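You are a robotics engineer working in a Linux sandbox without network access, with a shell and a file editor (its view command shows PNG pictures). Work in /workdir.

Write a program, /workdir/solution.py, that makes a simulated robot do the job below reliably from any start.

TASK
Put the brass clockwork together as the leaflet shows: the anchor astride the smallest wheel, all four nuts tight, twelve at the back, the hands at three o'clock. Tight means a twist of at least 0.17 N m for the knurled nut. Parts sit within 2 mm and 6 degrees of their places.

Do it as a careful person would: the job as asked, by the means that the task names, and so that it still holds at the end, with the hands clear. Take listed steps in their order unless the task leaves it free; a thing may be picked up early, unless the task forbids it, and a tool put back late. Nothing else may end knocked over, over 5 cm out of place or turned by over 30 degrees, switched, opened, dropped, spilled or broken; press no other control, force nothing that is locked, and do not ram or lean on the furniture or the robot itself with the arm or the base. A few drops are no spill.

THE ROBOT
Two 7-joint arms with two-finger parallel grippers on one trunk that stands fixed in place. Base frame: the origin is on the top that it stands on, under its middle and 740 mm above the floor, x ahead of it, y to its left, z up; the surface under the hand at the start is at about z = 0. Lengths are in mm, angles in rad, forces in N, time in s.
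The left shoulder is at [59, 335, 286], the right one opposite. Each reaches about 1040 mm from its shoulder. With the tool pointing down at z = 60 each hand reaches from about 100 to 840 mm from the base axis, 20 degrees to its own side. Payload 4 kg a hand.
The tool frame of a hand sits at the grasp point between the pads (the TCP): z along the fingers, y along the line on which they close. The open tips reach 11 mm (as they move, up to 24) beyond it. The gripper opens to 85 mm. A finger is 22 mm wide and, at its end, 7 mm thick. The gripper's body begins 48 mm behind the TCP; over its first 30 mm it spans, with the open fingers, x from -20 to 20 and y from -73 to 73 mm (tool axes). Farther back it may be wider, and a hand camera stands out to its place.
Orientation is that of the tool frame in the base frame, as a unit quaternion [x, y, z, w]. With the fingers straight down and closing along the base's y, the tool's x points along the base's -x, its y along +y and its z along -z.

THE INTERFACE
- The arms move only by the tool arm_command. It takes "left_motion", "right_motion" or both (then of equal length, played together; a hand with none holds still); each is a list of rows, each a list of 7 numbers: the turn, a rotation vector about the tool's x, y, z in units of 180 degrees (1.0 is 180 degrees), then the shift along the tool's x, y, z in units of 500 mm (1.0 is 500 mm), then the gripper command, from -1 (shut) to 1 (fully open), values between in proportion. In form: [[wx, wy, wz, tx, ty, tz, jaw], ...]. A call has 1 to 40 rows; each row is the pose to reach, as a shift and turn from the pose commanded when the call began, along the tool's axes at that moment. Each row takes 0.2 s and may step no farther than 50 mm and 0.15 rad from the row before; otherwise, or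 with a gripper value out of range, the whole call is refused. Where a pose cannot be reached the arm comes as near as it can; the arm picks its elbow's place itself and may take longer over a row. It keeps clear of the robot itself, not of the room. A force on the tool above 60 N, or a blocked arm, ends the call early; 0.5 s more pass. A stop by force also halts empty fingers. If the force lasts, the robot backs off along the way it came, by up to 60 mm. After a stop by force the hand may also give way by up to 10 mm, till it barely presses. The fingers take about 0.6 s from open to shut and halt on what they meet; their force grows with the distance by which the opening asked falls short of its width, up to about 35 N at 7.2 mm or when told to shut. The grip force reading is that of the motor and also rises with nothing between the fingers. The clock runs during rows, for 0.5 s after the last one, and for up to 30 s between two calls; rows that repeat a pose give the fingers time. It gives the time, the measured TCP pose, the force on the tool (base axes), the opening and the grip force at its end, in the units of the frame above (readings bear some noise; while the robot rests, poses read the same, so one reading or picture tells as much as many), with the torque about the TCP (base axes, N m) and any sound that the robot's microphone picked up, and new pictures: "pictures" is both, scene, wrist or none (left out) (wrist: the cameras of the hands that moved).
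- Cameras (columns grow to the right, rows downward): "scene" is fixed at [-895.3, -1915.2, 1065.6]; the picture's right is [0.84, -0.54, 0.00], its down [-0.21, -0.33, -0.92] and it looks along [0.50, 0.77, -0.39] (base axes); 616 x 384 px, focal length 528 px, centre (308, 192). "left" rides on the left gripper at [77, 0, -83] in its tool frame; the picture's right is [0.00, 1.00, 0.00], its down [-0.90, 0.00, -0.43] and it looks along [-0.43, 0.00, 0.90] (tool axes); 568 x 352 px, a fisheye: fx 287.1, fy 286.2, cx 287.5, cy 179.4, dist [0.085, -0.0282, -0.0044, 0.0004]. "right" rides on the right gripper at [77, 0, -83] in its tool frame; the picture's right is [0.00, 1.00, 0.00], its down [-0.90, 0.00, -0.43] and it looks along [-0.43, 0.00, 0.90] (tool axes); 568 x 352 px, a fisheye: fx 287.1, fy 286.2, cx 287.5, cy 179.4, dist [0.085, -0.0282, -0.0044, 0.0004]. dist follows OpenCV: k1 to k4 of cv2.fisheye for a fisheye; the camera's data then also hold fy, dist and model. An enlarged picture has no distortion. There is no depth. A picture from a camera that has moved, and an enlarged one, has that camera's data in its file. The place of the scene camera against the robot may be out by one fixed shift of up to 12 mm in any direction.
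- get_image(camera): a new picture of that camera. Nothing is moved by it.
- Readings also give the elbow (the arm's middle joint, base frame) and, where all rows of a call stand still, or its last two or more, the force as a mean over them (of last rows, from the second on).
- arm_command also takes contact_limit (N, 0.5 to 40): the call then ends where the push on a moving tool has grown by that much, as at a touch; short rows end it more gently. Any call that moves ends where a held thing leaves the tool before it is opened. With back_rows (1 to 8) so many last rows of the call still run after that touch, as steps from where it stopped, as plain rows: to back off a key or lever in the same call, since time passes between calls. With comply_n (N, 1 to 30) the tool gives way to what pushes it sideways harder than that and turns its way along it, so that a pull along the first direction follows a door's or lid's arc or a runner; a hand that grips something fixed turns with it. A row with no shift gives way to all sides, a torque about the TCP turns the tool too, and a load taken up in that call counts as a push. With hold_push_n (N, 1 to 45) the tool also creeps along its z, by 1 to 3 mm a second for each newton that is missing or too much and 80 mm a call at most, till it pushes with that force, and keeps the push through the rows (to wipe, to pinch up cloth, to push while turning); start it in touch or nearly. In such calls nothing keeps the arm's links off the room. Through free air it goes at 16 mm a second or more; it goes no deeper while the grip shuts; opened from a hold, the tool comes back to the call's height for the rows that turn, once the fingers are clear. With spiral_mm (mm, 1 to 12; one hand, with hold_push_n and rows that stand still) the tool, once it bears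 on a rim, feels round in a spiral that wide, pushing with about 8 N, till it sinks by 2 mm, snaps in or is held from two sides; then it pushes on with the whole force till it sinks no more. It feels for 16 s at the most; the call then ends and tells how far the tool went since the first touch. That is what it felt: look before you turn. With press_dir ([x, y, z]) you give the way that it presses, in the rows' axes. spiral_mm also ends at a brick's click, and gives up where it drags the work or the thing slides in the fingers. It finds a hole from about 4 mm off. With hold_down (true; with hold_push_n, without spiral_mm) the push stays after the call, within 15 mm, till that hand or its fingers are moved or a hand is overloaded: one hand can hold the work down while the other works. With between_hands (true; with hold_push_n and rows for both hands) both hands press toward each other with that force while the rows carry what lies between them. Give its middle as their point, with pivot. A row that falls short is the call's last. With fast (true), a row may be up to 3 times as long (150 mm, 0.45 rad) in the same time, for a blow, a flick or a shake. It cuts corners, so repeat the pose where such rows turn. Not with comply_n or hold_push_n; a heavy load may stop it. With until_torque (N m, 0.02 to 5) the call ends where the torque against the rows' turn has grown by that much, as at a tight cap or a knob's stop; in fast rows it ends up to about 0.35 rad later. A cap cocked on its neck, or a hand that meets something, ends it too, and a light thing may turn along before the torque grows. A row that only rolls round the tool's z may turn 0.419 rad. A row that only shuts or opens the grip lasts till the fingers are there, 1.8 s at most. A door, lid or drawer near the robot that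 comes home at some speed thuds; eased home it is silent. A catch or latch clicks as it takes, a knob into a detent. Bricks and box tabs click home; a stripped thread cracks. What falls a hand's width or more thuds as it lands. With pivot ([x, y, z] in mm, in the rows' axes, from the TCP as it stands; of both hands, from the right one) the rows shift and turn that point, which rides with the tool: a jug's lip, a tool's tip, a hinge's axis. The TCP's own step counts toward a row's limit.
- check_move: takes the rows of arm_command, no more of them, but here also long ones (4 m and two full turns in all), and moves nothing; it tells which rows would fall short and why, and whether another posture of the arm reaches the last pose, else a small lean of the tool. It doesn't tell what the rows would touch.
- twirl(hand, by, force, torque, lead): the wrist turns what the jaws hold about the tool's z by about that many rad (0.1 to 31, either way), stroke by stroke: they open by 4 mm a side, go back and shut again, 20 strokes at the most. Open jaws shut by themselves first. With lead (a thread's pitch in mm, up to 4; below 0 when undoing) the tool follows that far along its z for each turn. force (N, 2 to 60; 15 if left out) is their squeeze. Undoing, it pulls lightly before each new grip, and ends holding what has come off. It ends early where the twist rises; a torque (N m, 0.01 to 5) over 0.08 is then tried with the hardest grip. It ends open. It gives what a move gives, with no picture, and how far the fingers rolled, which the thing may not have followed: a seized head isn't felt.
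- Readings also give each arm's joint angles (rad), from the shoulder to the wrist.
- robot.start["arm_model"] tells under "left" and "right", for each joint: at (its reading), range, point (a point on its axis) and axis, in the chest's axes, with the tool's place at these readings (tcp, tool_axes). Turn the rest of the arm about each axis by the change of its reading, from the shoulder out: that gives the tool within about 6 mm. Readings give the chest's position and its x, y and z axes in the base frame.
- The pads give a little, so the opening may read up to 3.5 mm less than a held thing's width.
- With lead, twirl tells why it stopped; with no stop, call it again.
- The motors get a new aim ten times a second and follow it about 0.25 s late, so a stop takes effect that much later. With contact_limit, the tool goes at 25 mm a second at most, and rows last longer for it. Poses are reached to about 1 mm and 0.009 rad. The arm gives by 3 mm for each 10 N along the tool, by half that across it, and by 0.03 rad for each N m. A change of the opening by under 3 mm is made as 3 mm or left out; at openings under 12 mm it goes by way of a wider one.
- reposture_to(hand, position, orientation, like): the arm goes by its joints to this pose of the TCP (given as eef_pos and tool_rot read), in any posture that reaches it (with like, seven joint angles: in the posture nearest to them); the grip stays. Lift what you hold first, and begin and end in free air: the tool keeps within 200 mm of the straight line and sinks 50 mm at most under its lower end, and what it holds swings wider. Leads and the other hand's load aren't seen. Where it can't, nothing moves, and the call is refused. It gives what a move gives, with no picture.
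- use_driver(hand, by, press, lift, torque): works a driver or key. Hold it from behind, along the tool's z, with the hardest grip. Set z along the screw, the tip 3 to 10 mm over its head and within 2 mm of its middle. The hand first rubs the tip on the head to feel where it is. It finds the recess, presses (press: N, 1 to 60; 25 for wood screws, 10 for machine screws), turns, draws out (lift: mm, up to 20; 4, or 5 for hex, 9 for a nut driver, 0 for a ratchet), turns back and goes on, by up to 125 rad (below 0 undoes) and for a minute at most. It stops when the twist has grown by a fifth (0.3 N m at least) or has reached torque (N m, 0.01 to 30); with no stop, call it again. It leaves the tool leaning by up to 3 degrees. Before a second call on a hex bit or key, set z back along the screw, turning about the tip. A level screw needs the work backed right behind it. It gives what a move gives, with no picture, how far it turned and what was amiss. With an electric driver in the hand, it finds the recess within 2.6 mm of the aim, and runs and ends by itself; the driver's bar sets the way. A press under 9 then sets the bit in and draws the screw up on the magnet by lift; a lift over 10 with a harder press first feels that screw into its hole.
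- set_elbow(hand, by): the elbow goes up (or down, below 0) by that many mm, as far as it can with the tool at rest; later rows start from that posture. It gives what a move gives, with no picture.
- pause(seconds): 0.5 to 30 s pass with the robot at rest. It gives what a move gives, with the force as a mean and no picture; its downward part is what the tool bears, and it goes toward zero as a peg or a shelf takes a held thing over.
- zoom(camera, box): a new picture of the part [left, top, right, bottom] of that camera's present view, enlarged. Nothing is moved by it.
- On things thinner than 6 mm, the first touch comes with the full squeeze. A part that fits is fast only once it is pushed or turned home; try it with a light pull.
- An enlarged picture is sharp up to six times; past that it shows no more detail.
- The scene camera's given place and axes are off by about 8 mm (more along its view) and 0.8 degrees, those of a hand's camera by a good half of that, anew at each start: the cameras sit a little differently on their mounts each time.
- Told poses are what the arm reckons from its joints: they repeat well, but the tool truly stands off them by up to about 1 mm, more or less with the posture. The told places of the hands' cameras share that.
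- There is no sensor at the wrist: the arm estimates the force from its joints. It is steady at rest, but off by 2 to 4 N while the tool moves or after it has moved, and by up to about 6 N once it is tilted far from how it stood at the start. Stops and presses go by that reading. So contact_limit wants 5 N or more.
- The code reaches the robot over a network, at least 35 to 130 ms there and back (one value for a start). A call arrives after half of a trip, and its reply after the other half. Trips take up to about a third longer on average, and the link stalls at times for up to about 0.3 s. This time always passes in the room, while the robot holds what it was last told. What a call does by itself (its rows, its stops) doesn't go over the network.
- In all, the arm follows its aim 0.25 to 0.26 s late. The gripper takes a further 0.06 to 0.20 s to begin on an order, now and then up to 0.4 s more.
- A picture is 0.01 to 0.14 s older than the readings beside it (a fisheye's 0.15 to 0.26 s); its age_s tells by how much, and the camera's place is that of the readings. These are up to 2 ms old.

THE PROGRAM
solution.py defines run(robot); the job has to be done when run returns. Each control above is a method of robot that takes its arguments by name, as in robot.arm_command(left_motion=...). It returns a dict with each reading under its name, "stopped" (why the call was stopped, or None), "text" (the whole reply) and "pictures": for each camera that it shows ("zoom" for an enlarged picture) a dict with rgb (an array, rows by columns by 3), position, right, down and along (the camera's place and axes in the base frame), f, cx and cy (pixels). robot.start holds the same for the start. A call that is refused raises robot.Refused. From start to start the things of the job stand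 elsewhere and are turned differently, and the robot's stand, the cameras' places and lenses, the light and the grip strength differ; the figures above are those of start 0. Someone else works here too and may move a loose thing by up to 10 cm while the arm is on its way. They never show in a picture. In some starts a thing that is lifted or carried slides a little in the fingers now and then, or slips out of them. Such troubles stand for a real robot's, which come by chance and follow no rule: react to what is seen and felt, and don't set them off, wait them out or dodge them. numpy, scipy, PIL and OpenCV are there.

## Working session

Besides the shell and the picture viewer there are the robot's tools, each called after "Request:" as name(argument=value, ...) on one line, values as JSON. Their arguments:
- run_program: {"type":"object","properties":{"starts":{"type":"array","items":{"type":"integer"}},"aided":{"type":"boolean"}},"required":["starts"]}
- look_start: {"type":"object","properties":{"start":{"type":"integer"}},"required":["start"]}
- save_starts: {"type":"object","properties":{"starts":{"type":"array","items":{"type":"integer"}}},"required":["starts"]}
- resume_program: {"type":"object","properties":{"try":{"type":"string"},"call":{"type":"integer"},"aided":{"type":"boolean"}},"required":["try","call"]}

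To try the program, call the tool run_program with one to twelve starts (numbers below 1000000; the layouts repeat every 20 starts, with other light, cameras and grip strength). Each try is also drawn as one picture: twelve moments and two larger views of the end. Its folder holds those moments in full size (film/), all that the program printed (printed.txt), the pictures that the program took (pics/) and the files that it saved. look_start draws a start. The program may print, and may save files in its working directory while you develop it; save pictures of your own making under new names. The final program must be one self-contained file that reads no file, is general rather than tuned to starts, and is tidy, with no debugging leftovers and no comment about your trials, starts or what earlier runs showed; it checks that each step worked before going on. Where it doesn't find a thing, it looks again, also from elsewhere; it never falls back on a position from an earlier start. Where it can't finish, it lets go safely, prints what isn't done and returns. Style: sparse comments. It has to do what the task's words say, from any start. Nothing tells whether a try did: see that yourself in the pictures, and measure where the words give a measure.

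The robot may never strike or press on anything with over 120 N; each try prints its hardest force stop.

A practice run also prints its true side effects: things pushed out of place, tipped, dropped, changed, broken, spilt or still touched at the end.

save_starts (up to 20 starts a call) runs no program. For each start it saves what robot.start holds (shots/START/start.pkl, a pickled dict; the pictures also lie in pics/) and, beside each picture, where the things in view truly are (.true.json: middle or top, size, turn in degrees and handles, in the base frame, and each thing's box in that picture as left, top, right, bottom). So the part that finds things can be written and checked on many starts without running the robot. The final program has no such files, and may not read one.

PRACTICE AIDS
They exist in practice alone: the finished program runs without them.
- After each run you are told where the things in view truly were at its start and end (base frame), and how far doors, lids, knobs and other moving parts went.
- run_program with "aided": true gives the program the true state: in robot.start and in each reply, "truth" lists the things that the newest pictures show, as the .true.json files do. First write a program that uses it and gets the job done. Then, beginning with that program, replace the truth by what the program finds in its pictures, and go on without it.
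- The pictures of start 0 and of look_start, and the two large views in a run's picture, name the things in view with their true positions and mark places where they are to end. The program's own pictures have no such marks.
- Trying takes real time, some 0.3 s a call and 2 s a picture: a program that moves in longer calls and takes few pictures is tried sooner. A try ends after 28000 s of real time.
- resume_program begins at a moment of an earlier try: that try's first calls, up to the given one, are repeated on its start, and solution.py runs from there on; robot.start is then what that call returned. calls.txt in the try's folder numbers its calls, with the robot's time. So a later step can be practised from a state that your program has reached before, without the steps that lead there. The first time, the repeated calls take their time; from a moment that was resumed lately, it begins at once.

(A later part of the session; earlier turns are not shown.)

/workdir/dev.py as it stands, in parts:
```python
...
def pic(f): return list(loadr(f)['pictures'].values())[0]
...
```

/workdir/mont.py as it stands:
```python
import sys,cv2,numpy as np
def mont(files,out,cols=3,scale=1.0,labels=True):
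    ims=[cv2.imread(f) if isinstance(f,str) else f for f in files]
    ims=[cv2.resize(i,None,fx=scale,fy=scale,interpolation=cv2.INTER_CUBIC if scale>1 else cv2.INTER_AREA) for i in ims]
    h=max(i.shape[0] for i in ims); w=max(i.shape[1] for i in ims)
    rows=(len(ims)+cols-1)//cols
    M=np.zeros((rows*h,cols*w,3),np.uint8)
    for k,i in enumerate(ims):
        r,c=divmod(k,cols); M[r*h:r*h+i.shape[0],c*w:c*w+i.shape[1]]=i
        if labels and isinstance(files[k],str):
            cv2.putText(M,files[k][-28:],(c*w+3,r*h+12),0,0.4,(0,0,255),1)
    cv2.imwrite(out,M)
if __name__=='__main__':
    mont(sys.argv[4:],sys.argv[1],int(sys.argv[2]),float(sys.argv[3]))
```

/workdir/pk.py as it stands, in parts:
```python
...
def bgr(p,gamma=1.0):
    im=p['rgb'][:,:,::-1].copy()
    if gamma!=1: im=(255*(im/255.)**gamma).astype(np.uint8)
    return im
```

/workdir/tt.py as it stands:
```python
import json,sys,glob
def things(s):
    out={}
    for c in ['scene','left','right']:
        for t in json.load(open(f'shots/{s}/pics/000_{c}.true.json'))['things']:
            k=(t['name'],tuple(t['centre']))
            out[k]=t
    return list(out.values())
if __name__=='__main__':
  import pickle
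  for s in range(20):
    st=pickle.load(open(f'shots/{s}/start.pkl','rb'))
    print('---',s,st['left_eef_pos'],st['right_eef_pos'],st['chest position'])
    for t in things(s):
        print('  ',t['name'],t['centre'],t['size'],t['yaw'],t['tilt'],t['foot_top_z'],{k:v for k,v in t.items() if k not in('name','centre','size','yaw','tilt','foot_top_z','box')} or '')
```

```bash
cd /workdir; python tt.py | head -120
```

```text
--- 0 [425.8, 173.5, 266.2] [466.1, -279.6, 350.2] [-0.0, 0.1, 285.8]
   movement block [331.0, -4.0, 46.0] [190.0, 190.0, 91.0] -91.0 0 [0.0, 91.0] 
   great wheel [406.0, 210.0, 33.0] [75.0, 75.0, 50.0] 145.0 0 [8.0, 58.0] 
   centre wheel [384.0, 341.0, 33.0] [63.0, 63.0, 50.0] -122.0 5 [5.0, 62.0] 
   third wheel [248.0, 155.0, 20.0] [53.0, 53.0, 50.0] -113.0 53 [-21.0, 61.0] 
   escape wheel [285.0, 252.0, 33.0] [44.0, 44.0, 50.0] 20.0 0 [8.0, 58.0] 
   anchor [52.0, 236.0, 25.0] [26.0, 45.0, 50.0] -143.0 0 [0.0, 50.0] 
   pillar [149.0, -53.0, 26.0] [20.0, 20.0, 51.0] -173.0 0 [0.0, 51.0] 
   pillar [120.0, -379.0, 26.0] [20.0, 20.0, 51.0] 42.0 0 [0.0, 51.0] 
   pillar [249.0, -262.0, 26.0] [20.0, 20.0, 51.0] 98.0 0 [0.0, 51.0] 
   pillar [341.0, -153.0, 26.0] [20.0, 20.0, 51.0] 146.0 0 [0.0, 51.0] 
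   front plate [475.0, -246.0, 27.0] [156.0, 156.0, 37.0] -80.0 0 [9.0, 46.0] 
   clock face [507.0, 36.0, 7.0] [120.0, 120.0, 13.0] -91.0 0 [0.0, 13.0] 
   hour hand [536.0, 142.0, 5.0] [18.0, 47.0, 10.0] 94.0 0 [0.0, 11.0] 
   minute hand [520.0, 263.0, 5.0] [14.0, 61.0, 10.0] -69.0 0 [0.0, 11.0] 
   knurled nut [93.0, -26.0, 6.0] [25.0, 25.0, 12.0] -23.0 0 [0.0, 12.0] 
   knurled nut [90.0, -119.0, 6.0] [25.0, 25.0, 12.0] 59.0 0 [0.0, 12.0] 
--- 1 [421.5, 182.8, 347.7] [417.2, -193.4, 347.2] [0.0, 0.1, 285.8]
   movement block [279.0, -25.0, 46.0] [190.0, 190.0, 91.0] -92.0 0 [0.0, 91.0] 
   great wheel [290.0, 154.0, 33.0] [75.0, 75.0, 50.0] -86.0 0 [8.0, 58.0] 
   centre wheel [311.0, 379.0, 25.0] [63.0, 63.0, 50.0] -10.0 0 [0.0, 50.0] 
   third wheel [196.0, 136.0, 33.0] [53.0, 53.0, 50.0] -86.0 0 [8.0, 58.0] 
   escape wheel [265.0, 253.0, 33.0] [44.0, 44.0, 50.0] 111.0 0 [8.0, 58.0] 
   anchor [197.0, 284.0, 33.0] [26.0, 45.0, 50.0] 4.0 0 [8.0, 58.0] 
   pillar [138.0, -422.0, 26.0] [20.0, 20.0, 51.0] 5.0 0 [0.0, 51.0] 
   pillar [228.0, -181.0, 26.0] [20.0, 20.0, 51.0] -154.0 0 [0.0, 51.0] 
   pillar [119.0, 17.0, 26.0] [20.0, 20.0, 51.0] -97.0 0 [0.0, 51.0] 
   pillar [464.0, -179.0, 26.0] [20.0, 20.0, 51.0] 79.0 0 [0.0, 51.0] 
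   front plate [274.0, -372.0, 24.0] [156.0, 156.0, 37.0] 85.0 4 [0.0, 47.0] 
   clock face [455.0, -40.0, 7.0] [120.0, 120.0, 13.0] -90.0 0 [0.0, 13.0] 
   hour hand [434.0, 152.0, 5.0] [18.0, 47.0, 10.0] -50.0 0 [0.0, 11.0] 
   minute hand [416.0, 274.0, 5.0] [14.0, 61.0, 10.0] 9.0 0 [0.0, 11.0] 
   knurled nut [265.0, -234.0, 6.0] [25.0, 25.0, 12.0] -177.0 0 [0.0, 12.0] 
   knurled nut [58.0, -129.0, 6.0] [25.0, 25.0, 12.0] 109.0 0 [0.0, 12.0] 
--- 2 [540.8, -56.8, 309.7] [442.0, -445.9, 354.5] [0.1, -0.1, 285.9]
   movement block [324.0, -85.0, 46.0] [190.0, 190.0, 91.0] 87.0 0 [0.0, 91.0] 
   great wheel [418.0, 91.0, 30.0] [75.0, 75.0, 50.0] 60.0 17 [-9.0, 69.0] 
   centre wheel [389.0, 280.0, 23.0] [63.0, 63.0, 50.0] 19.0 37 [-23.0, 69.0] 
   third wheel [260.0, 88.0, 33.0] [53.0, 53.0, 50.0] -90.0 0 [8.0, 58.0] 
   escape wheel [117.0, 38.0, 25.0] [44.0, 44.0, 50.0] -129.0 0 [0.0, 50.0] 
   anchor [320.0, 256.0, 33.0] [26.0, 45.0, 50.0] 28.0 0 [8.0, 58.0] 
   pillar [66.0, -98.0, 26.0] [20.0, 20.0, 51.0] -17.0 0 [0.0, 51.0] 
   pillar [170.0, -476.0, 26.0] [20.0, 20.0, 51.0] 71.0 0 [0.0, 51.0] 
   pillar [243.0, -429.0, 26.0] [20.0, 20.0, 51.0] 14.0 0 [0.0, 51.0] 
   pillar [104.0, -158.0, 26.0] [20.0, 20.0, 51.0] 12.0 0 [0.0, 51.0] 
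   front plate [384.0, -456.0, 24.0] [156.0, 156.0, 37.0] -83.0 3 [0.0, 47.0] 
   clock face [511.0, -123.0, 7.0] [120.0, 120.0, 13.0] -1.0 0 [0.0, 13.0] 
   hour hand [510.0, 7.0, 5.0] [18.0, 47.0, 10.0] -177.0 0 [0.0, 11.0] 
   minute hand [501.0, 105.0, 5.0] [14.0, 61.0, 10.0] -178.0 0 [0.0, 11.0] 
   knurled nut [221.0, -252.0, 6.0] [25.0, 25.0, 12.0] -68.0 0 [0.0, 12.0] 
   knurled nut [299.0, -293.0, 6.0] [25.0, 25.0, 12.0] 77.0 0 [0.0, 12.0] 
--- 3 [410.8, 206.6, 290.7] [433.1, -153.2, 324.8] [-0.1, 0.1, 285.9]
   movement block [320.0, 0.0, 46.0] [190.0, 190.0, 91.0] -90.0 0 [0.0, 91.0] 
   great wheel [348.0, 183.0, 33.0] [75.0, 75.0, 50.0] -85.0 0 [8.0, 58.0] 
   centre wheel [512.0, 250.0, 25.0] [63.0, 63.0, 50.0] 129.0 0 [0.0, 50.0] 
   third wheel [159.0, 65.0, 25.0] [53.0, 53.0, 50.0] 35.0 0 [0.0, 50.0] 
   escape wheel [247.0, 242.0, 33.0] [44.0, 44.0, 50.0] -85.0 0 [8.0, 58.0] 
   anchor [187.0, 417.0, 25.0] [26.0, 45.0, 50.0] 113.0 0 [0.0, 50.0] 
   pillar [221.0, -157.0, 26.0] [20.0, 20.0, 51.0] -142.0 0 [0.0, 51.0] 
   pillar [166.0, -50.0, 26.0] [20.0, 20.0, 51.0] 8.0 0 [0.0, 51.0] 
   pillar [459.0, -80.0, 26.0] [20.0, 20.0, 51.0] 168.0 0 [0.0, 51.0] 
   pillar [285.0, -284.0, 26.0] [20.0, 20.0, 51.0] 44.0 0 [0.0, 51.0] 
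   front plate [477.0, -214.0, 27.0] [156.0, 156.0, 37.0] -98.0 0 [9.0, 46.0] 
   clock face [503.0, 11.0, 7.0] [120.0, 120.0, 13.0] -88.0 0 [0.0, 13.0] 
   hour hand [442.0, 154.0, 5.0] [18.0, 47.0, 10.0] 102.0 0 [0.0, 11.0] 
   minute hand [490.0, 221.0, 5.0] [14.0, 61.0, 10.0] -77.0 0 [0.0, 11.0] 
   knurled nut [348.0, -129.0, 6.0] [25.0, 25.0, 12.0] 99.0 0 [0.0, 12.0] 
   knurled nut [287.0, -160.0, 6.0] [25.0, 25.0, 12.0] 139.0 0 [0.0, 12.0] 
--- 4 [490.3, 234.8, 244.6] [434.0, -153.5, 322.5] [0.1, -0.2, 285.8]
   movement block [320.0, 0.0, 46.0] [190.0, 190.0, 91.0] -90.0 0 [0.0, 91.0] 
   great wheel [439.0, 178.0, 25.0] [75.0, 75.0, 50.0] 11.0 0 [0.0, 50.0] 
   centre wheel [472.0, 323.0, 25.0] [63.0, 63.0, 50.0] 29.0 0 [0.0, 50.0] 
   third wheel [338.0, 153.0, 33.0] [53.0, 53.0, 50.0] -52.0 0 [8.0, 58.0] 
   escape wheel [260.0, 265.0, 33.0] [44.0, 44.0, 50.0] -90.0 0 [8.0, 58.0] 
   anchor [329.0, 395.0, 25.0] [26.0, 45.0, 50.0] 138.0 0 [0.0, 50.0] 
   pillar [173.0, -68.0, 26.0] [20.0, 20.0, 51.0] 173.0 0 [0.0, 51.0] 
   pillar [134.0, -15.0, 26.0] [20.0, 20.0, 51.0] -85.0 0 [0.0, 51.0] 
   pillar [541.0, -164.0, 26.0] [20.0, 20.0, 51.0] -14.0 0 [0.0, 51.0] 
   pillar [274.0, -311.0, 26.0] [20.0, 20.0, 51.0] -7.0 0 [0.0, 51.0] 
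   front plate [445.0, -309.0, 26.0] [156.0, 156.0, 37.0] -102.0 5 [0.0, 52.0] 
   clock face [497.0, 8.0, 7.0] [120.0, 120.0, 13.0] -85.0 0 [0.0, 13.0] 
   hour hand [523.0, 181.0, 5.0] [18.0, 47.0, 10.0] -160.0 0 [0.0, 11.0] 
   minute hand [573.0, 291.0, 5.0] [14.0, 61.0, 10.0] -81.0 0 [0.0, 11.0] 
   knurled nut [215.0, -199.0, 6.0] [25.0, 25.0, 12.0] 51.0 0 [0.0, 12.0] 
   knurled nut [306.0, -140.0, 6.0] [25.0, 25.0, 12.0] -109.0 0 [0.0, 12.0] 
--- 5 [438.4, 138.9, 329.9] [418.1, -191.4, 326.9] [0.2, 0.1, 285.8]
   movement block [306.0, 14.0, 46.0] [190.0, 190.0, 91.0] -90.0 0 [0.0, 91.0] 
   great wheel [413.0, 206.0, 33.0] [75.0, 75.0, 50.0] -166.0 0 [8.0, 58.0] 
   centre wheel [347.0, 380.0, 33.0] [63.0, 63.0, 50.0] 130.0 0 [8.0, 58.0] 
   third wheel [131.0, 112.0, 25.0] [53.0, 53.0, 50.0] 98.0 0 [0.0, 50.0] 
   escape wheel [105.0, 218.0, 25.0] [44.0, 44.0, 50.0] -138.0 0 [0.0, 50.0] 
   anchor [250.0, 368.0, 33.0] [26.0, 45.0, 50.0] -129.0 0 [8.0, 58.0] 
   pillar [127.0, 40.0, 26.0] [20.0, 20.0, 51.0] -48.0 0 [0.0, 51.0] 
   pillar [499.0, -94.0, 26.0] [20.0, 20.0, 51.0] 118.0 0 [0.0, 51.0] 
   pillar [399.0, -114.0, 26.0] [20.0, 20.0, 51.0] 114.0 0 [0.0, 51.0] 
   pillar [231.0, -217.0, 26.0] [20.0, 20.0, 51.0] 12.0 0 [0.0, 51.0] 
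   front plate [435.0, -238.0, 27.0] [156.0, 156.0, 37.0] -93.0 0 [9.0, 46.0] 
   clock face [498.0, 0.0, 7.0] [120.0, 120.0, 13.0] -92.0 0 [0.0, 13.0] 
   hour hand [507.0, 113.0, 5.0] [18.0, 47.0, 10.0] 91.0 0 [0.0, 11.0] 
   minute hand [533.0, 223.0, 5.0] [14.0, 61.0, 10.0] 177.0 0 [0.0, 11.0] 
   knurled nut [135.0, -76.0, 6.0] [25.0, 25.0, 12.0] 61.0 0 [0.0, 12.0] 
   knurled nut [160.0, -177.0, 6.0] [25.0, 25.0, 12.0] 38.0 0 [0.0, 12.0] 
--- 6 [474.7, 265.3, 342.5] [445.6, -114.3, 285.3] [0.1, -0.0, 285.8]
   movement block [538.0, 178.0, 46.0] [190.0, 190.0, 91.0] -3.0 0 [0.0, 91.0] 
   great wheel [721.0, -42.0, 33.0] [75.0, 75.0, 50.0] 137.0 0 [8.0, 58.0] 
   centre wheel [865.0, -39.0, 33.0] [63.0, 63.0, 50.0] 109.0 3 [7.0, 60.0] 
   third wheel [718.0, 66.0, 33.0] [53.0, 53.0, 50.0] -11.0 0 [8.0, 58.0] 
   escape wheel [717.0, 228.0, 25.0] [44.0, 44.0, 50.0] 57.0 0 [0.0, 50.0] 
   anchor [798.0, 197.0, 25.0] [26.0, 45.0, 50.0] 170.0 0 [0.0, 50.0] 
   pillar [163.0, -5.0, 26.0] [20.0, 20.0, 51.0] 12.0 0 [0.0, 51.0] 
   pillar [217.0, 22.0, 26.0] [20.0, 20.0, 51.0] 76.0 0 [0.0, 51.0] 
   pillar [248.0, -186.0, 26.0] [20.0, 20.0, 51.0] -161.0 0 [0.0, 51.0] 
   pillar [542.0, 24.0, 26.0] [20.0, 20.0, 51.0] -96.0 0 [0.0, 51.0] 
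   front plate [340.0, -51.0, 27.0] [156.0, 156.0, 37.0] -177.0 0 [9.0, 46.0] 
   clock face [563.0, -144.0, 7.0] [120.0, 120.0, 13.0] 177.0 0 [0.0, 13.0] 
   hour hand [693.0, -152.0, 5.0] [18.0, 47.0, 10.0] -144.0 0 [0.0, 11.0] 
   minute hand [863.0, -125.0, 5.0] [14.0, 61.0, 10.0] -114.0 0 [0.0, 11.0] 
   knurled nut [479.0, 12.0, 6.0] [25.0, 25.0, 12.0] 177.0 0 [0.0, 12.0] 
   knurled nut [383.0, 125.0, 6.0] [25.0, 25.0, 12.0] 177.0 0 [0.0, 12.0] 
--- 7 [433.5, 328.3, 264.1] [437.0, -143.1, 273.3] [0.1, -0.3, 285.6]Traceback (most recent call last):
  File "/workdir/tt.py", line 15, in <module>
    print('  ',t['name'],t['centre'],t['size'],t['yaw'],t['tilt'],t['foot_top_z'],{k:v for k,v in t.items() if k not in('name','centre','size','yaw','tilt','foot_top_z','box')} or '')
    ~~~~~^^^^^^^^^^^^^^^^^^^^^^^^^^^^^^^^^^^^^^^^^^^^^^^^^^^^^^^^^^^^^^^^^^^^^^^^^^^^^^^^^^^^^^^^^^^^^^^^^^^^^^^^^^^^^^^^^^^^^^^^^^^^^^^^^^^^^^^^^^^^^^^^^^^^^^^^^^^^^^^^^^^^^^^^^^^^^^
BrokenPipeError: [Errno 32] Broken pipe
```

```bash
cd /workdir; python tt.py | tail -n +121; ls runs; ls runs/008_start3 runs/009_start3 | head -120
```

```text
   movement block [165.0, 87.0, 46.0] [190.0, 190.0, 91.0] -178.0 0 [0.0, 91.0] 
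   great wheel [289.0, 307.0, 33.0] [75.0, 75.0, 50.0] -60.0 0 [8.0, 58.0] 
   centre wheel [312.0, 518.0, 25.0] [63.0, 63.0, 50.0] 116.0 0 [0.0, 50.0] 
   third wheel [149.0, 249.0, 33.0] [53.0, 53.0, 50.0] 142.0 0 [8.0, 58.0] 
   escape wheel [193.0, 353.0, 33.0] [44.0, 44.0, 50.0] -104.0 0 [8.0, 58.0] 
   anchor [187.0, 481.0, 11.0] [26.0, 45.0, 50.0] 28.0 90 [-11.0, 34.0] 
   pillar [180.0, -113.0, 26.0] [20.0, 20.0, 51.0] 126.0 0 [0.0, 51.0] 
   pillar [196.0, -50.0, 26.0] [20.0, 20.0, 51.0] 168.0 0 [0.0, 51.0] 
   pillar [238.0, -352.0, 26.0] [20.0, 20.0, 51.0] -136.0 0 [0.0, 51.0] 
   pillar [465.0, 58.0, 26.0] [20.0, 20.0, 51.0] 165.0 0 [0.0, 51.0] 
   front plate [372.0, -224.0, 25.0] [156.0, 156.0, 37.0] -64.0 4 [0.0, 51.0] 
   clock face [368.0, 113.0, 7.0] [120.0, 120.0, 13.0] -80.0 0 [0.0, 13.0] 
   hour hand [480.0, 234.0, 5.0] [18.0, 47.0, 10.0] -87.0 0 [0.0, 11.0] 
   minute hand [447.0, 338.0, 5.0] [14.0, 61.0, 10.0] -47.0 0 [0.0, 11.0] 
   knurled nut [307.0, 13.0, 6.0] [25.0, 25.0, 12.0] -83.0 0 [0.0, 12.0] 
   knurled nut [238.0, -55.0, 6.0] [25.0, 25.0, 12.0] -105.0 0 [0.0, 12.0] 
--- 8 [433.9, 151.8, 245.9] [427.8, -169.0, 334.8] [0.0, 0.0, 285.8]
   movement block [264.0, 16.0, 46.0] [190.0, 190.0, 91.0] 94.0 0 [0.0, 91.0] 
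   great wheel [442.0, 213.0, 25.0] [75.0, 75.0, 50.0] 178.0 0 [0.0, 50.0] 
   centre wheel [431.0, 364.0, 25.0] [63.0, 63.0, 50.0] 113.0 0 [0.0, 50.0] 
   third wheel [210.0, 182.0, 20.0] [53.0, 53.0, 50.0] 149.0 53 [-21.0, 61.0] 
   escape wheel [260.0, 265.0, 33.0] [44.0, 44.0, 50.0] -90.0 0 [8.0, 58.0] 
   anchor [162.0, 348.0, 25.0] [26.0, 45.0, 50.0] -17.0 0 [0.0, 50.0] 
   pillar [461.0, -71.0, 26.0] [20.0, 20.0, 51.0] 151.0 0 [0.0, 51.0] 
   pillar [371.0, -123.0, 26.0] [20.0, 20.0, 51.0] 63.0 0 [0.0, 51.0] 
   pillar [51.0, -246.0, 26.0] [20.0, 20.0, 51.0] 91.0 0 [0.0, 51.0] 
   pillar [422.0, -119.0, 26.0] [20.0, 20.0, 51.0] -77.0 0 [0.0, 51.0] 
   front plate [383.0, -259.0, 26.0] [156.0, 156.0, 37.0] -10.0 3 [3.0, 49.0] 
   clock face [461.0, 19.0, 7.0] [120.0, 120.0, 13.0] -91.0 0 [0.0, 13.0] 
   hour hand [472.0, 131.0, 5.0] [18.0, 47.0, 10.0] 3.0 0 [0.0, 11.0] 
   minute hand [513.0, 228.0, 5.0] [14.0, 61.0, 10.0] 58.0 0 [0.0, 11.0] 
   knurled nut [200.0, -174.0, 6.0] [25.0, 25.0, 12.0] 101.0 0 [0.0, 12.0] 
   knurled nut [255.0, -158.0, 6.0] [25.0, 25.0, 12.0] -95.0 0 [0.0, 12.0] 
--- 9 [467.8, 277.5, 245.0] [442.3, -125.6, 316.0] [0.0, 0.0, 285.8]
   movement block [561.0, 17.0, 46.0] [190.0, 190.0, 91.0] -179.0 0 [0.0, 91.0] 
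   great wheel [733.0, -52.0, 33.0] [75.0, 75.0, 50.0] 52.0 0 [8.0, 58.0] 
   centre wheel [908.0, -47.0, 33.0] [63.0, 63.0, 50.0] 10.0 0 [8.0, 58.0] 
   third wheel [682.0, 213.0, 25.0] [53.0, 53.0, 50.0] 54.0 0 [0.0, 50.0] 
   escape wheel [842.0, 147.0, 25.0] [44.0, 44.0, 50.0] 135.0 0 [0.0, 50.0] 
   anchor [905.0, 24.0, 33.0] [26.0, 45.0, 50.0] 63.0 0 [8.0, 58.0] 
   pillar [292.0, 243.0, 26.0] [20.0, 20.0, 51.0] -112.0 0 [0.0, 51.0] 
   pillar [194.0, 53.0, 26.0] [20.0, 20.0, 51.0] -95.0 0 [0.0, 51.0] 
   pillar [530.0, 150.0, 26.0] [20.0, 20.0, 51.0] 49.0 0 [0.0, 51.0] 
   pillar [245.0, 230.0, 26.0] [20.0, 20.0, 51.0] -1.0 0 [0.0, 51.0] 
   front plate [203.0, -108.0, 26.0] [156.0, 156.0, 37.0] -16.0 5 [0.0, 53.0] 
   clock face [547.0, -159.0, 7.0] [120.0, 120.0, 13.0] 179.0 0 [0.0, 13.0] 
   hour hand [669.0, -123.0, 5.0] [18.0, 47.0, 10.0] -151.0 0 [0.0, 11.0] 
   minute hand [780.0, -171.0, 5.0] [14.0, 61.0, 10.0] -55.0 0 [0.0, 11.0] 
   knurled nut [362.0, 117.0, 6.0] [25.0, 25.0, 12.0] 49.0 0 [0.0, 12.0] 
   knurled nut [406.0, 216.0, 6.0] [25.0, 25.0, 12.0] -87.0 0 [0.0, 12.0] 
--- 10 [410.4, 207.0, 302.0] [437.0, -142.7, 259.2] [0.1, 0.2, 285.8]
   movement block [299.0, 12.0, 46.0] [190.0, 190.0, 91.0] -82.0 0 [0.0, 91.0] 
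   great wheel [470.0, 187.0, 25.0] [75.0, 75.0, 50.0] 61.0 0 [0.0, 50.0] 
   centre wheel [426.0, 422.0, 25.0] [63.0, 63.0, 50.0] -2.0 0 [0.0, 50.0] 
   third wheel [307.0, 190.0, 33.0] [53.0, 53.0, 50.0] 93.0 0 [8.0, 58.0] 
   escape wheel [387.0, 299.0, 33.0] [44.0, 44.0, 50.0] 158.0 0 [8.0, 58.0] 
   anchor [242.0, 423.0, 25.0] [26.0, 45.0, 50.0] -97.0 0 [0.0, 50.0] 
   pillar [105.0, -184.0, 26.0] [20.0, 20.0, 51.0] 24.0 0 [0.0, 51.0] 
   pillar [257.0, -320.0, 26.0] [20.0, 20.0, 51.0] -108.0 0 [0.0, 51.0] 
   pillar [177.0, -324.0, 26.0] [20.0, 20.0, 51.0] -35.0 0 [0.0, 51.0] 
   pillar [184.0, -234.0, 26.0] [20.0, 20.0, 51.0] 69.0 0 [0.0, 51.0] 
   front plate [456.0, -246.0, 27.0] [156.0, 156.0, 37.0] 178.0 0 [9.0, 46.0] 
   clock face [501.0, 42.0, 7.0] [120.0, 120.0, 13.0] 100.0 0 [0.0, 13.0] 
   hour hand [456.0, 214.0, 5.0] [18.0, 47.0, 10.0] -74.0 0 [0.0, 11.0] 
   minute hand [469.0, 294.0, 5.0] [14.0, 61.0, 10.0] 51.0 0 [0.0, 11.0] 
   knurled nut [171.0, -124.0, 6.0] [25.0, 25.0, 12.0] -8.0 0 [0.0, 12.0] 
   knurled nut [263.0, -129.0, 6.0] [25.0, 25.0, 12.0] -130.0 0 [0.0, 12.0] 
--- 11 [406.6, 214.6, 341.4] [432.5, -156.4, 342.2] [0.0, 0.0, 285.7]
   movement block [261.0, -4.0, 46.0] [190.0, 190.0, 91.0] 175.0 0 [0.0, 91.0] 
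   great wheel [367.0, 180.0, 33.0] [75.0, 75.0, 50.0] 55.0 0 [8.0, 58.0] 
   centre wheel [361.0, 416.0, 25.0] [63.0, 63.0, 50.0] 166.0 0 [0.0, 50.0] 
   third wheel [271.0, 162.0, 33.0] [53.0, 53.0, 50.0] -97.0 0 [8.0, 58.0] 
   escape wheel [222.0, 245.0, 33.0] [44.0, 44.0, 50.0] -83.0 0 [8.0, 58.0] 
   anchor [136.0, 408.0, 25.0] [26.0, 45.0, 50.0] -59.0 0 [0.0, 50.0] 
   pillar [455.0, -117.0, 26.0] [20.0, 20.0, 51.0] -92.0 0 [0.0, 51.0] 
   pillar [156.0, -293.0, 26.0] [20.0, 20.0, 51.0] 7.0 0 [0.0, 51.0] 
   pillar [56.0, -115.0, 26.0] [20.0, 20.0, 51.0] -149.0 0 [0.0, 51.0] 
   pillar [212.0, -332.0, 26.0] [20.0, 20.0, 51.0] -147.0 0 [0.0, 51.0] 
   front plate [426.0, -282.0, 27.0] [156.0, 156.0, 37.0] 111.0 3 [3.0, 52.0] 
   clock face [471.0, -18.0, 7.0] [120.0, 120.0, 13.0] -82.0 0 [0.0, 13.0] 
   hour hand [500.0, 151.0, 5.0] [18.0, 47.0, 10.0] -93.0 0 [0.0, 11.0] 
   minute hand [533.0, 205.0, 5.0] [14.0, 61.0, 10.0] 96.0 0 [0.0, 11.0] 
   knurled nut [257.0, -142.0, 6.0] [25.0, 25.0, 12.0] 140.0 0 [0.0, 12.0] 
   knurled nut [194.0, -148.0, 6.0] [25.0, 25.0, 12.0] -95.0 0 [0.0, 12.0] 
--- 12 [409.9, 357.5, 346.6] [376.1, -25.6, 274.6] [0.0, -0.3, 285.8]
   movement block [540.0, 179.0, 46.0] [190.0, 190.0, 91.0] 117.0 0 [0.0, 91.0] 
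   great wheel [681.0, -71.0, 29.0] [75.0, 75.0, 50.0] 76.0 13 [-6.0, 64.0] 
   centre wheel [881.0, -18.0, 33.0] [63.0, 63.0, 50.0] -30.0 4 [5.0, 61.0] 
   third wheel [728.0, 47.0, 33.0] [53.0, 53.0, 50.0] 73.0 0 [8.0, 58.0] 
   escape wheel [771.0, 247.0, 25.0] [44.0, 44.0, 50.0] 153.0 0 [0.0, 50.0] 
   anchor [921.0, 154.0, 25.0] [26.0, 45.0, 50.0] -169.0 0 [0.0, 50.0] 
   pillar [177.0, -20.0, 26.0] [20.0, 20.0, 51.0] 77.0 0 [0.0, 51.0] 
   pillar [268.0, 244.0, 26.0] [20.0, 20.0, 51.0] -154.0 0 [0.0, 51.0] 
   pillar [352.0, 234.0, 26.0] [20.0, 20.0, 51.0] 105.0 0 [0.0, 51.0] 
   pillar [217.0, 37.0, 26.0] [20.0, 20.0, 51.0] 107.0 0 [0.0, 51.0] 
   front plate [376.0, -66.0, 27.0] [156.0, 156.0, 37.0] 170.0 3 [3.0, 50.0] 
   clock face [557.0, -130.0, 7.0] [120.0, 120.0, 13.0] 178.0 0 [0.0, 13.0] 
   hour hand [657.0, -163.0, 5.0] [18.0, 47.0, 10.0] -172.0 0 [0.0, 11.0] 
   minute hand [814.0, -135.0, 5.0] [14.0, 61.0, 10.0] -123.0 0 [0.0, 11.0] 
   knurled nut [342.0, 73.0, 6.0] [25.0, 25.0, 12.0] 14.0 0 [0.0, 12.0] 
   knurled nut [349.0, 154.0, 6.0] [25.0, 25.0, 12.0] -61.0 0 [0.0, 12.0] 
--- 13 [450.9, 304.3, 276.9] [446.4, -111.2, 324.3] [0.1, -0.1, 285.8]
   movement block [311.0, 82.0, 46.0] [190.0, 190.0, 91.0] -91.0 0 [0.0, 91.0] 
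   great wheel [403.0, 306.0, 33.0] [75.0, 75.0, 50.0] -98.0 0 [8.0, 58.0] 
   centre wheel [432.0, 484.0, 25.0] [63.0, 63.0, 50.0] -115.0 0 [0.0, 50.0] 
   third wheel [291.0, 298.0, 33.0] [53.0, 53.0, 50.0] -34.0 0 [8.0, 58.0] 
   escape wheel [152.0, 286.0, 25.0] [44.0, 44.0, 50.0] -71.0 0 [0.0, 50.0] 
   anchor [163.0, 423.0, 25.0] [26.0, 45.0, 50.0] 95.0 0 [0.0, 50.0] 
   pillar [148.0, 217.0, 26.0] [20.0, 20.0, 51.0] 171.0 0 [0.0, 51.0] 
   pillar [297.0, -120.0, 26.0] [20.0, 20.0, 51.0] 170.0 0 [0.0, 51.0] 
   pillar [106.0, -229.0, 26.0] [20.0, 20.0, 51.0] 155.0 0 [0.0, 51.0] 
   pillar [251.0, -182.0, 26.0] [20.0, 20.0, 51.0] -177.0 0 [0.0, 51.0] 
   front plate [446.0, -119.0, 27.0] [156.0, 156.0, 37.0] -92.0 0 [9.0, 46.0] 
   clock face [497.0, 111.0, 7.0] [120.0, 120.0, 13.0] -80.0 0 [0.0, 13.0] 
   hour hand [454.0, 219.0, 5.0] [18.0, 47.0, 10.0] -53.0 0 [0.0, 11.0] 
   minute hand [509.0, 374.0, 5.0] [14.0, 61.0, 10.0] -117.0 0 [0.0, 11.0] 
   knurled nut [171.0, -59.0, 6.0] [25.0, 25.0, 12.0] -10.0 0 [0.0, 12.0] 
   knurled nut [329.0, -73.0, 6.0] [25.0, 25.0, 12.0] -8.0 0 [0.0, 12.0] 
--- 14 [487.8, 239.4, 273.9] [435.2, -147.6, 269.1] [0.1, -0.0, 286.0]
   movement block [290.0, -1.0, 46.0] [190.0, 190.0, 91.0] 173.0 0 [0.0, 91.0] 
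   great wheel [491.0, 231.0, 25.0] [75.0, 75.0, 50.0] -63.0 0 [0.0, 50.0] 
   centre wheel [323.0, 310.0, 33.0] [63.0, 63.0, 50.0] -95.0 0 [8.0, 58.0] 
   third wheel [294.0, 163.0, 33.0] [53.0, 53.0, 50.0] 172.0 0 [8.0, 58.0] 
   escape wheel [163.0, 311.0, 16.0] [44.0, 44.0, 50.0] -64.0 62 [-22.0, 54.0] 
   anchor [330.0, 465.0, 25.0] [26.0, 45.0, 50.0] 12.0 0 [0.0, 50.0] 
   pillar [434.0, -103.0, 26.0] [20.0, 20.0, 51.0] 88.0 0 [0.0, 51.0] 
   pillar [117.0, -280.0, 26.0] [20.0, 20.0, 51.0] 97.0 0 [0.0, 51.0] 
   pillar [216.0, -257.0, 26.0] [20.0, 20.0, 51.0] -104.0 0 [0.0, 51.0] 
   pillar [136.0, -338.0, 26.0] [20.0, 20.0, 51.0] -85.0 0 [0.0, 51.0] 
   front plate [433.0, -268.0, 26.0] [156.0, 156.0, 37.0] 96.0 3 [3.0, 50.0] 
   clock face [499.0, 7.0, 7.0] [120.0, 120.0, 13.0] -91.0 0 [0.0, 13.0] 
   hour hand [439.0, 140.0, 5.0] [18.0, 47.0, 10.0] 112.0 0 [0.0, 11.0] 
   minute hand [466.0, 195.0, 5.0] [14.0, 61.0, 10.0] -78.0 0 [0.0, 11.0] 
   knurled nut [275.0, -154.0, 6.0] [25.0, 25.0, 12.0] 124.0 0 [0.0, 12.0] 
   knurled nut [301.0, -259.0, 6.0] [25.0, 25.0, 12.0] -123.0 0 [0.0, 12.0] 
--- 15 [436.0, 145.0, 343.2] [478.2, -258.6, 297.6] [0.0, 0.0, 285.8]
   movement block [280.0, -76.0, 46.0] [190.0, 190.0, 91.0] -90.0 0 [0.0, 91.0] 
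   great wheel [313.0, 101.0, 33.0] [75.0, 75.0, 50.0] -88.0 0 [8.0, 58.0] 
   centre wheel [255.0, 192.0, 33.0] [63.0, 63.0, 50.0] 101.0 0 [8.0, 58.0] 
   third wheel [194.0, 79.0, 33.0] [53.0, 53.0, 50.0] 113.0 0 [8.0, 58.0] 
   escape wheel [161.0, 179.0, 16.0] [44.0, 44.0, 50.0] 28.0 64 [-19.0, 51.0] 
   anchor [175.0, 343.0, 25.0] [26.0, 45.0, 50.0] 58.0 0 [0.0, 50.0] 
   pillar [182.0, -313.0, 26.0] [20.0, 20.0, 51.0] 180.0 0 [0.0, 51.0] 
   pillar [92.0, -16.0, 26.0] [20.0, 20.0, 51.0] -14.0 0 [0.0, 51.0] 
   pillar [424.0, -105.0, 26.0] [20.0, 20.0, 51.0] -148.0 0 [0.0, 51.0] 
   pillar [135.0, -210.0, 26.0] [20.0, 20.0, 51.0] 90.0 0 [0.0, 51.0] 
   front plate [356.0, -321.0, 27.0] [156.0, 156.0, 37.0] -32.0 0 [9.0, 46.0] 
   clock face [461.0, 1.0, 7.0] [120.0, 120.0, 13.0] -93.0 0 [0.0, 13.0] 
   hour hand [437.0, 109.0, 5.0] [18.0, 47.0, 10.0] -123.0 0 [0.0, 11.0] 
   minute hand [488.0, 144.0, 5.0] [14.0, 61.0, 10.0] 179.0 0 [0.0, 11.0] 
   knurled nut [134.0, -105.0, 6.0] [25.0, 25.0, 12.0] 77.0 0 [0.0, 12.0] 
   knurled nut [6.0, -182.0, 6.0] [25.0, 25.0, 12.0] -23.0 0 [0.0, 12.0] 
--- 16 [376.1, -3.8, 269.2] [480.9, -524.3, 288.7] [-0.0, 0.1, 285.7]
   movement block [235.0, -300.0, 46.0] [190.0, 190.0, 91.0] 172.0 0 [0.0, 91.0] 
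   great wheel [345.0, -67.0, 33.0] [75.0, 75.0, 50.0] -86.0 0 [8.0, 58.0] 
   centre wheel [326.0, 110.0, 25.0] [63.0, 63.0, 50.0] -175.0 0 [0.0, 50.0] 
   third wheel [248.0, -53.0, 33.0] [53.0, 53.0, 50.0] -174.0 0 [8.0, 58.0] 
   escape wheel [103.0, -107.0, 25.0] [44.0, 44.0, 50.0] 0.0 0 [0.0, 50.0] 
   anchor [209.0, 69.0, 33.0] [26.0, 45.0, 50.0] -55.0 0 [8.0, 58.0] 
   pillar [89.0, -504.0, 26.0] [20.0, 20.0, 51.0] -148.0 0 [0.0, 51.0] 
   pillar [240.0, -529.0, 26.0] [20.0, 20.0, 51.0] -161.0 0 [0.0, 51.0] 
   pillar [324.0, -658.0, 26.0] [20.0, 20.0, 51.0] -62.0 0 [0.0, 51.0] 
   pillar [60.0, -614.0, 26.0] [20.0, 20.0, 51.0] -11.0 0 [0.0, 51.0] 
   front plate [460.0, -556.0, 26.0] [156.0, 156.0, 37.0] 100.0 4 [0.0, 52.0] 
   clock face [463.0, -277.0, 7.0] [120.0, 120.0, 13.0] -104.0 0 [0.0, 13.0] 
   hour hand [486.0, -138.0, 5.0] [18.0, 47.0, 10.0] -13.0 0 [0.0, 11.0] 
   minute hand [469.0, -80.0, 5.0] [14.0, 61.0, 10.0] -85.0 0 [0.0, 11.0] 
   knurled nut [401.0, -423.0, 6.0] [25.0, 25.0, 12.0] -56.0 0 [0.0, 12.0] 
   knurled nut [278.0, -457.0, 6.0] [25.0, 25.0, 12.0] -102.0 0 [0.0, 12.0] 
--- 17 [463.3, 284.1, 314.2] [447.3, -107.4, 268.1] [0.0, -0.1, 285.8]
   movement block [550.0, 30.0, 46.0] [190.0, 190.0, 91.0] 180.0 0 [0.0, 91.0] 
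   great wheel [729.0, -98.0, 25.0] [75.0, 75.0, 50.0] -84.0 0 [0.0, 50.0] 
   centre wheel [831.0, -219.0, 25.0] [63.0, 63.0, 50.0] 27.0 0 [0.0, 50.0] 
   third wheel [742.0, 59.0, 33.0] [53.0, 53.0, 50.0] 86.0 0 [8.0, 58.0] 
   escape wheel [836.0, 99.0, 33.0] [44.0, 44.0, 50.0] 62.0 0 [8.0, 58.0] 
   anchor [850.0, 194.0, 33.0] [26.0, 45.0, 50.0] -65.0 0 [8.0, 58.0] 
   pillar [353.0, 323.0, 26.0] [20.0, 20.0, 51.0] 78.0 0 [0.0, 51.0] 
   pillar [236.0, 91.0, 26.0] [20.0, 20.0, 51.0] 82.0 0 [0.0, 51.0] 
   pillar [516.0, 164.0, 26.0] [20.0, 20.0, 51.0] -136.0 0 [0.0, 51.0] 
   pillar [295.0, 177.0, 26.0] [20.0, 20.0, 51.0] 44.0 0 [0.0, 51.0] 
   front plate [319.0, -104.0, 27.0] [156.0, 156.0, 37.0] 106.0 4 [2.0, 51.0] 
   clock face [540.0, -150.0, 7.0] [120.0, 120.0, 13.0] -176.0 0 [0.0, 13.0] 
   hour hand [646.0, -134.0, 5.0] [18.0, 47.0, 10.0] -63.0 0 [0.0, 11.0] 
   minute hand [760.0, -186.0, 5.0] [14.0, 61.0, 10.0] -172.0 0 [0.0, 11.0] 
   knurled nut [533.0, 236.0, 6.0] [25.0, 25.0, 12.0] 72.0 0 [0.0, 12.0] 
   knurled nut [430.0, 207.0, 6.0] [25.0, 25.0, 12.0] -139.0 0 [0.0, 12.0] 
--- 18 [388.1, 245.4, 335.6] [451.0, -91.4, 277.6] [0.1, 0.0, 285.8]
   movement block [540.0, 34.0, 46.0] [190.0, 190.0, 91.0] 177.0 0 [0.0, 91.0] 
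   great wheel [725.0, 94.0, 33.0] [75.0, 75.0, 50.0] 164.0 0 [8.0, 58.0] 
   centre wheel [856.0, -139.0, 25.0] [63.0, 63.0, 50.0] -12.0 0 [0.0, 50.0] 
   third wheel [714.0, 220.0, 33.0] [53.0, 53.0, 50.0] 103.0 0 [8.0, 58.0] 
   escape wheel [806.0, 203.0, 33.0] [44.0, 44.0, 50.0] -70.0 0 [8.0, 58.0] 
   anchor [888.0, 117.0, 33.0] [26.0, 45.0, 50.0] 112.0 0 [8.0, 58.0] 
   pillar [221.0, 73.0, 26.0] [20.0, 20.0, 51.0] 125.0 0 [0.0, 51.0] 
   pillar [563.0, 206.0, 26.0] [20.0, 20.0, 51.0] -54.0 0 [0.0, 51.0] 
   pillar [468.0, 272.0, 26.0] [20.0, 20.0, 51.0] -130.0 0 [0.0, 51.0] 
   pillar [130.0, 75.0, 26.0] [20.0, 20.0, 51.0] -174.0 0 [0.0, 51.0] 
   front plate [248.0, -94.0, 27.0] [156.0, 156.0, 37.0] -85.0 6 [0.0, 53.0] 
   clock face [501.0, -154.0, 7.0] [120.0, 120.0, 13.0] -101.0 0 [0.0, 13.0] 
   hour hand [658.0, -187.0, 5.0] [18.0, 47.0, 10.0] -157.0 0 [0.0, 11.0] 
   minute hand [721.0, -44.0, 5.0] [14.0, 61.0, 10.0] -40.0 0 [0.0, 11.0] 
   knurled nut [396.0, 107.0, 6.0] [25.0, 25.0, 12.0] -106.0 0 [0.0, 12.0] 
   knurled nut [395.0, 174.0, 6.0] [25.0, 25.0, 12.0] -167.0 0 [0.0, 12.0] 
--- 19 [426.8, 336.9, 328.5] [372.4, -53.0, 335.8] [-0.0, 0.1, 285.7]
   movement block [327.0, 90.0, 46.0] [190.0, 190.0, 91.0] -93.0 0 [0.0, 91.0] 
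   great wheel [499.0, 189.0, 25.0] [75.0, 75.0, 50.0] -62.0 0 [0.0, 50.0] 
   centre wheel [449.0, 417.0, 23.0] [63.0, 63.0, 50.0] 43.0 38 [-19.0, 65.0] 
   third wheel [216.0, 273.0, 20.0] [53.0, 53.0, 50.0] 33.0 53 [-21.0, 61.0] 
   escape wheel [314.0, 382.0, 33.0] [44.0, 44.0, 50.0] 66.0 0 [8.0, 58.0] 
   anchor [289.0, 545.0, 25.0] [26.0, 45.0, 50.0] 16.0 0 [0.0, 50.0] 
   pillar [90.0, 103.0, 26.0] [20.0, 20.0, 51.0] -176.0 0 [0.0, 51.0] 
   pillar [199.0, -118.0, 26.0] [20.0, 20.0, 51.0] -142.0 0 [0.0, 51.0] 
   pillar [34.0, -205.0, 26.0] [20.0, 20.0, 51.0] 98.0 0 [0.0, 51.0] 
   pillar [192.0, 128.0, 26.0] [20.0, 20.0, 51.0] 171.0 0 [0.0, 51.0] 
   front plate [399.0, -218.0, 26.0] [156.0, 156.0, 37.0] 164.0 4 [0.0, 51.0] 
   clock face [505.0, 22.0, 7.0] [120.0, 120.0, 13.0] -92.0 0 [0.0, 13.0] 
   hour hand [482.0, 257.0, 5.0] [18.0, 47.0, 10.0] -99.0 0 [0.0, 11.0] 
   minute hand [499.0, 312.0, 5.0] [14.0, 61.0, 10.0] 95.0 0 [0.0, 11.0] 
   knurled nut [166.0, 40.0, 6.0] [25.0, 25.0, 12.0] -89.0 0 [0.0, 12.0] 
   knurled nut [308.0, -77.0, 6.0] [25.0, 25.0, 12.0] 82.0 0 [0.0, 12.0] 
002_start1
003_start2
004_start2
005_start3
006_start3
007_start3
008_start3
009_start3
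runs/008_start3:
anchor_0.pkl
anchor_1.pkl
anchor_2.pkl
anchor_3.pkl
anchor_4.pkl
calls.txt
centre_0.pkl
centre_1.pkl
centre_2.pkl
centre_3.pkl
centre_4.pkl
centre_5.pkl
dial_0.pkl
dial_1.pkl
dial_2.pkl
dial_3.pkl
dial_4.pkl
escape_0.pkl
escape_1.pkl
escape_2.pkl
escape_3.pkl
escape_4.pkl
escape_5.pkl
film
film.png
great_0.pkl
great_1.pkl
great_2.pkl
great_3.pkl
great_4.pkl
great_5.pkl
gx_20.pkl
gx_85.pkl
gy_0.pkl
gy_12.pkl
gy_20.pkl
gy_28.pkl
gy_40.pkl
gy_60.pkl
gy_85.pkl
hour_0.pkl
hour_1.pkl
hour_2.pkl
hour_3.pkl
hour_4.pkl
hour_5.pkl
minute_0.pkl
minute_1.pkl
minute_2.pkl
minute_3.pkl
minute_4.pkl
minute_5.pkl
nut_0.pkl
nut_1.pkl
nut_2.pkl
nut_3.pkl
nut_4.pkl
own_0.pkl
own_12.pkl
own_20.pkl
own_28.pkl
own_40.pkl
own_60.pkl
own_85.pkl
pics
pillar_0.pkl
pillar_1.pkl
pillar_2.pkl
pillar_3.pkl
pillar_4.pkl
pin_0.pkl
pin_1.pkl
pin_2.pkl
pin_3.pkl
pin_4.pkl
plate_0.pkl
plate_1.pkl
plate_2.pkl
plate_3.pkl
plate_4.pkl
post_0.pkl
post_1.pkl
post_2.pkl
post_3.pkl
post_4.pkl
printed.txt
solution.py
stud_0.pkl
stud_1.pkl
stud_2.pkl
stud_3.pkl
stud_4.pkl
third_0.pkl
third_1.pkl
third_2.pkl
third_3.pkl
third_4.pkl
third_5.pkl
tray_0.pkl
tray_1.pkl
tray_2.pkl

runs/009_start3:
calls.txt
film
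film.png
gx_20.pkl
gx_85.pkl
gy_0.pkl
gy_12.pkl
gy_20.pkl
gy_28.pkl
gy_40.pkl
gy_60.pkl
gy_85.pkl
leaf.pkl
pics
pole.pkl
printed.txt
```

View /workdir/start0/pics/000_scene.png

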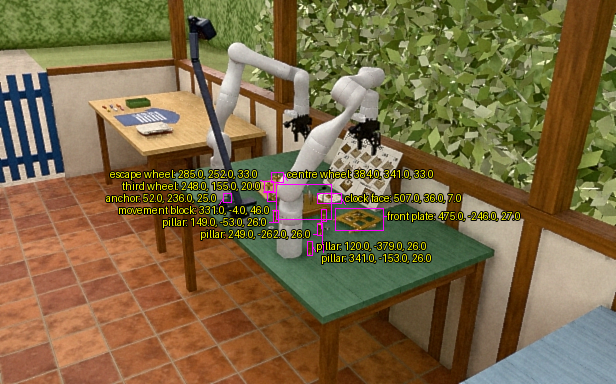

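```bash
cd /workdir; cat pk.py; ls runs/006_start3 runs/009_start3/pics; python - <<'E'
from pk import *
from mont import mont
import cv2
from dev import pic
ims=[bgr(pic('runs/009_start3/%s.pkl'%n),0.8) for n in ('wide0','leaf','pole')]+[bgr(pic('runs/008_start3/tray_%d.pkl'%k),0.8) for k in range(3)]
mont(ims,'v/a.png',3)
E
```

```text
import pickle,cv2,numpy as np
def load(f):
    r=pickle.load(open(f,'rb')); return list(r['pictures'].values())[0]
def bgr(p,gamma=1.0):
    im=p['rgb'][:,:,::-1].copy()
    if gamma!=1: im=(255*(im/255.)**gamma).astype(np.uint8)
    return im
runs/006_start3:
calls.txt
film
film.png
pics
printed.txt
solution.py
z0.pkl
z1.pkl
z2.pkl
z3.pkl

runs/009_start3/pics:
000_left.json
000_left.png
000_right.json
000_right.png
000_scene.json
000_scene.png
010_zoom.json
010_zoom.png
012_zoom.json
012_zoom.png
014_zoom.json
014_zoom.png
017_zoom.json
017_zoom.png
019_zoom.json
019_zoom.png
021_zoom.json
021_zoom.png
024_zoom.json
024_zoom.png
028_zoom.json
028_zoom.png
030_zoom.json
030_zoom.png
031_zoom.json
031_zoom.png
035_zoom.json
035_zoom.png
038_zoom.json
038_zoom.png
```

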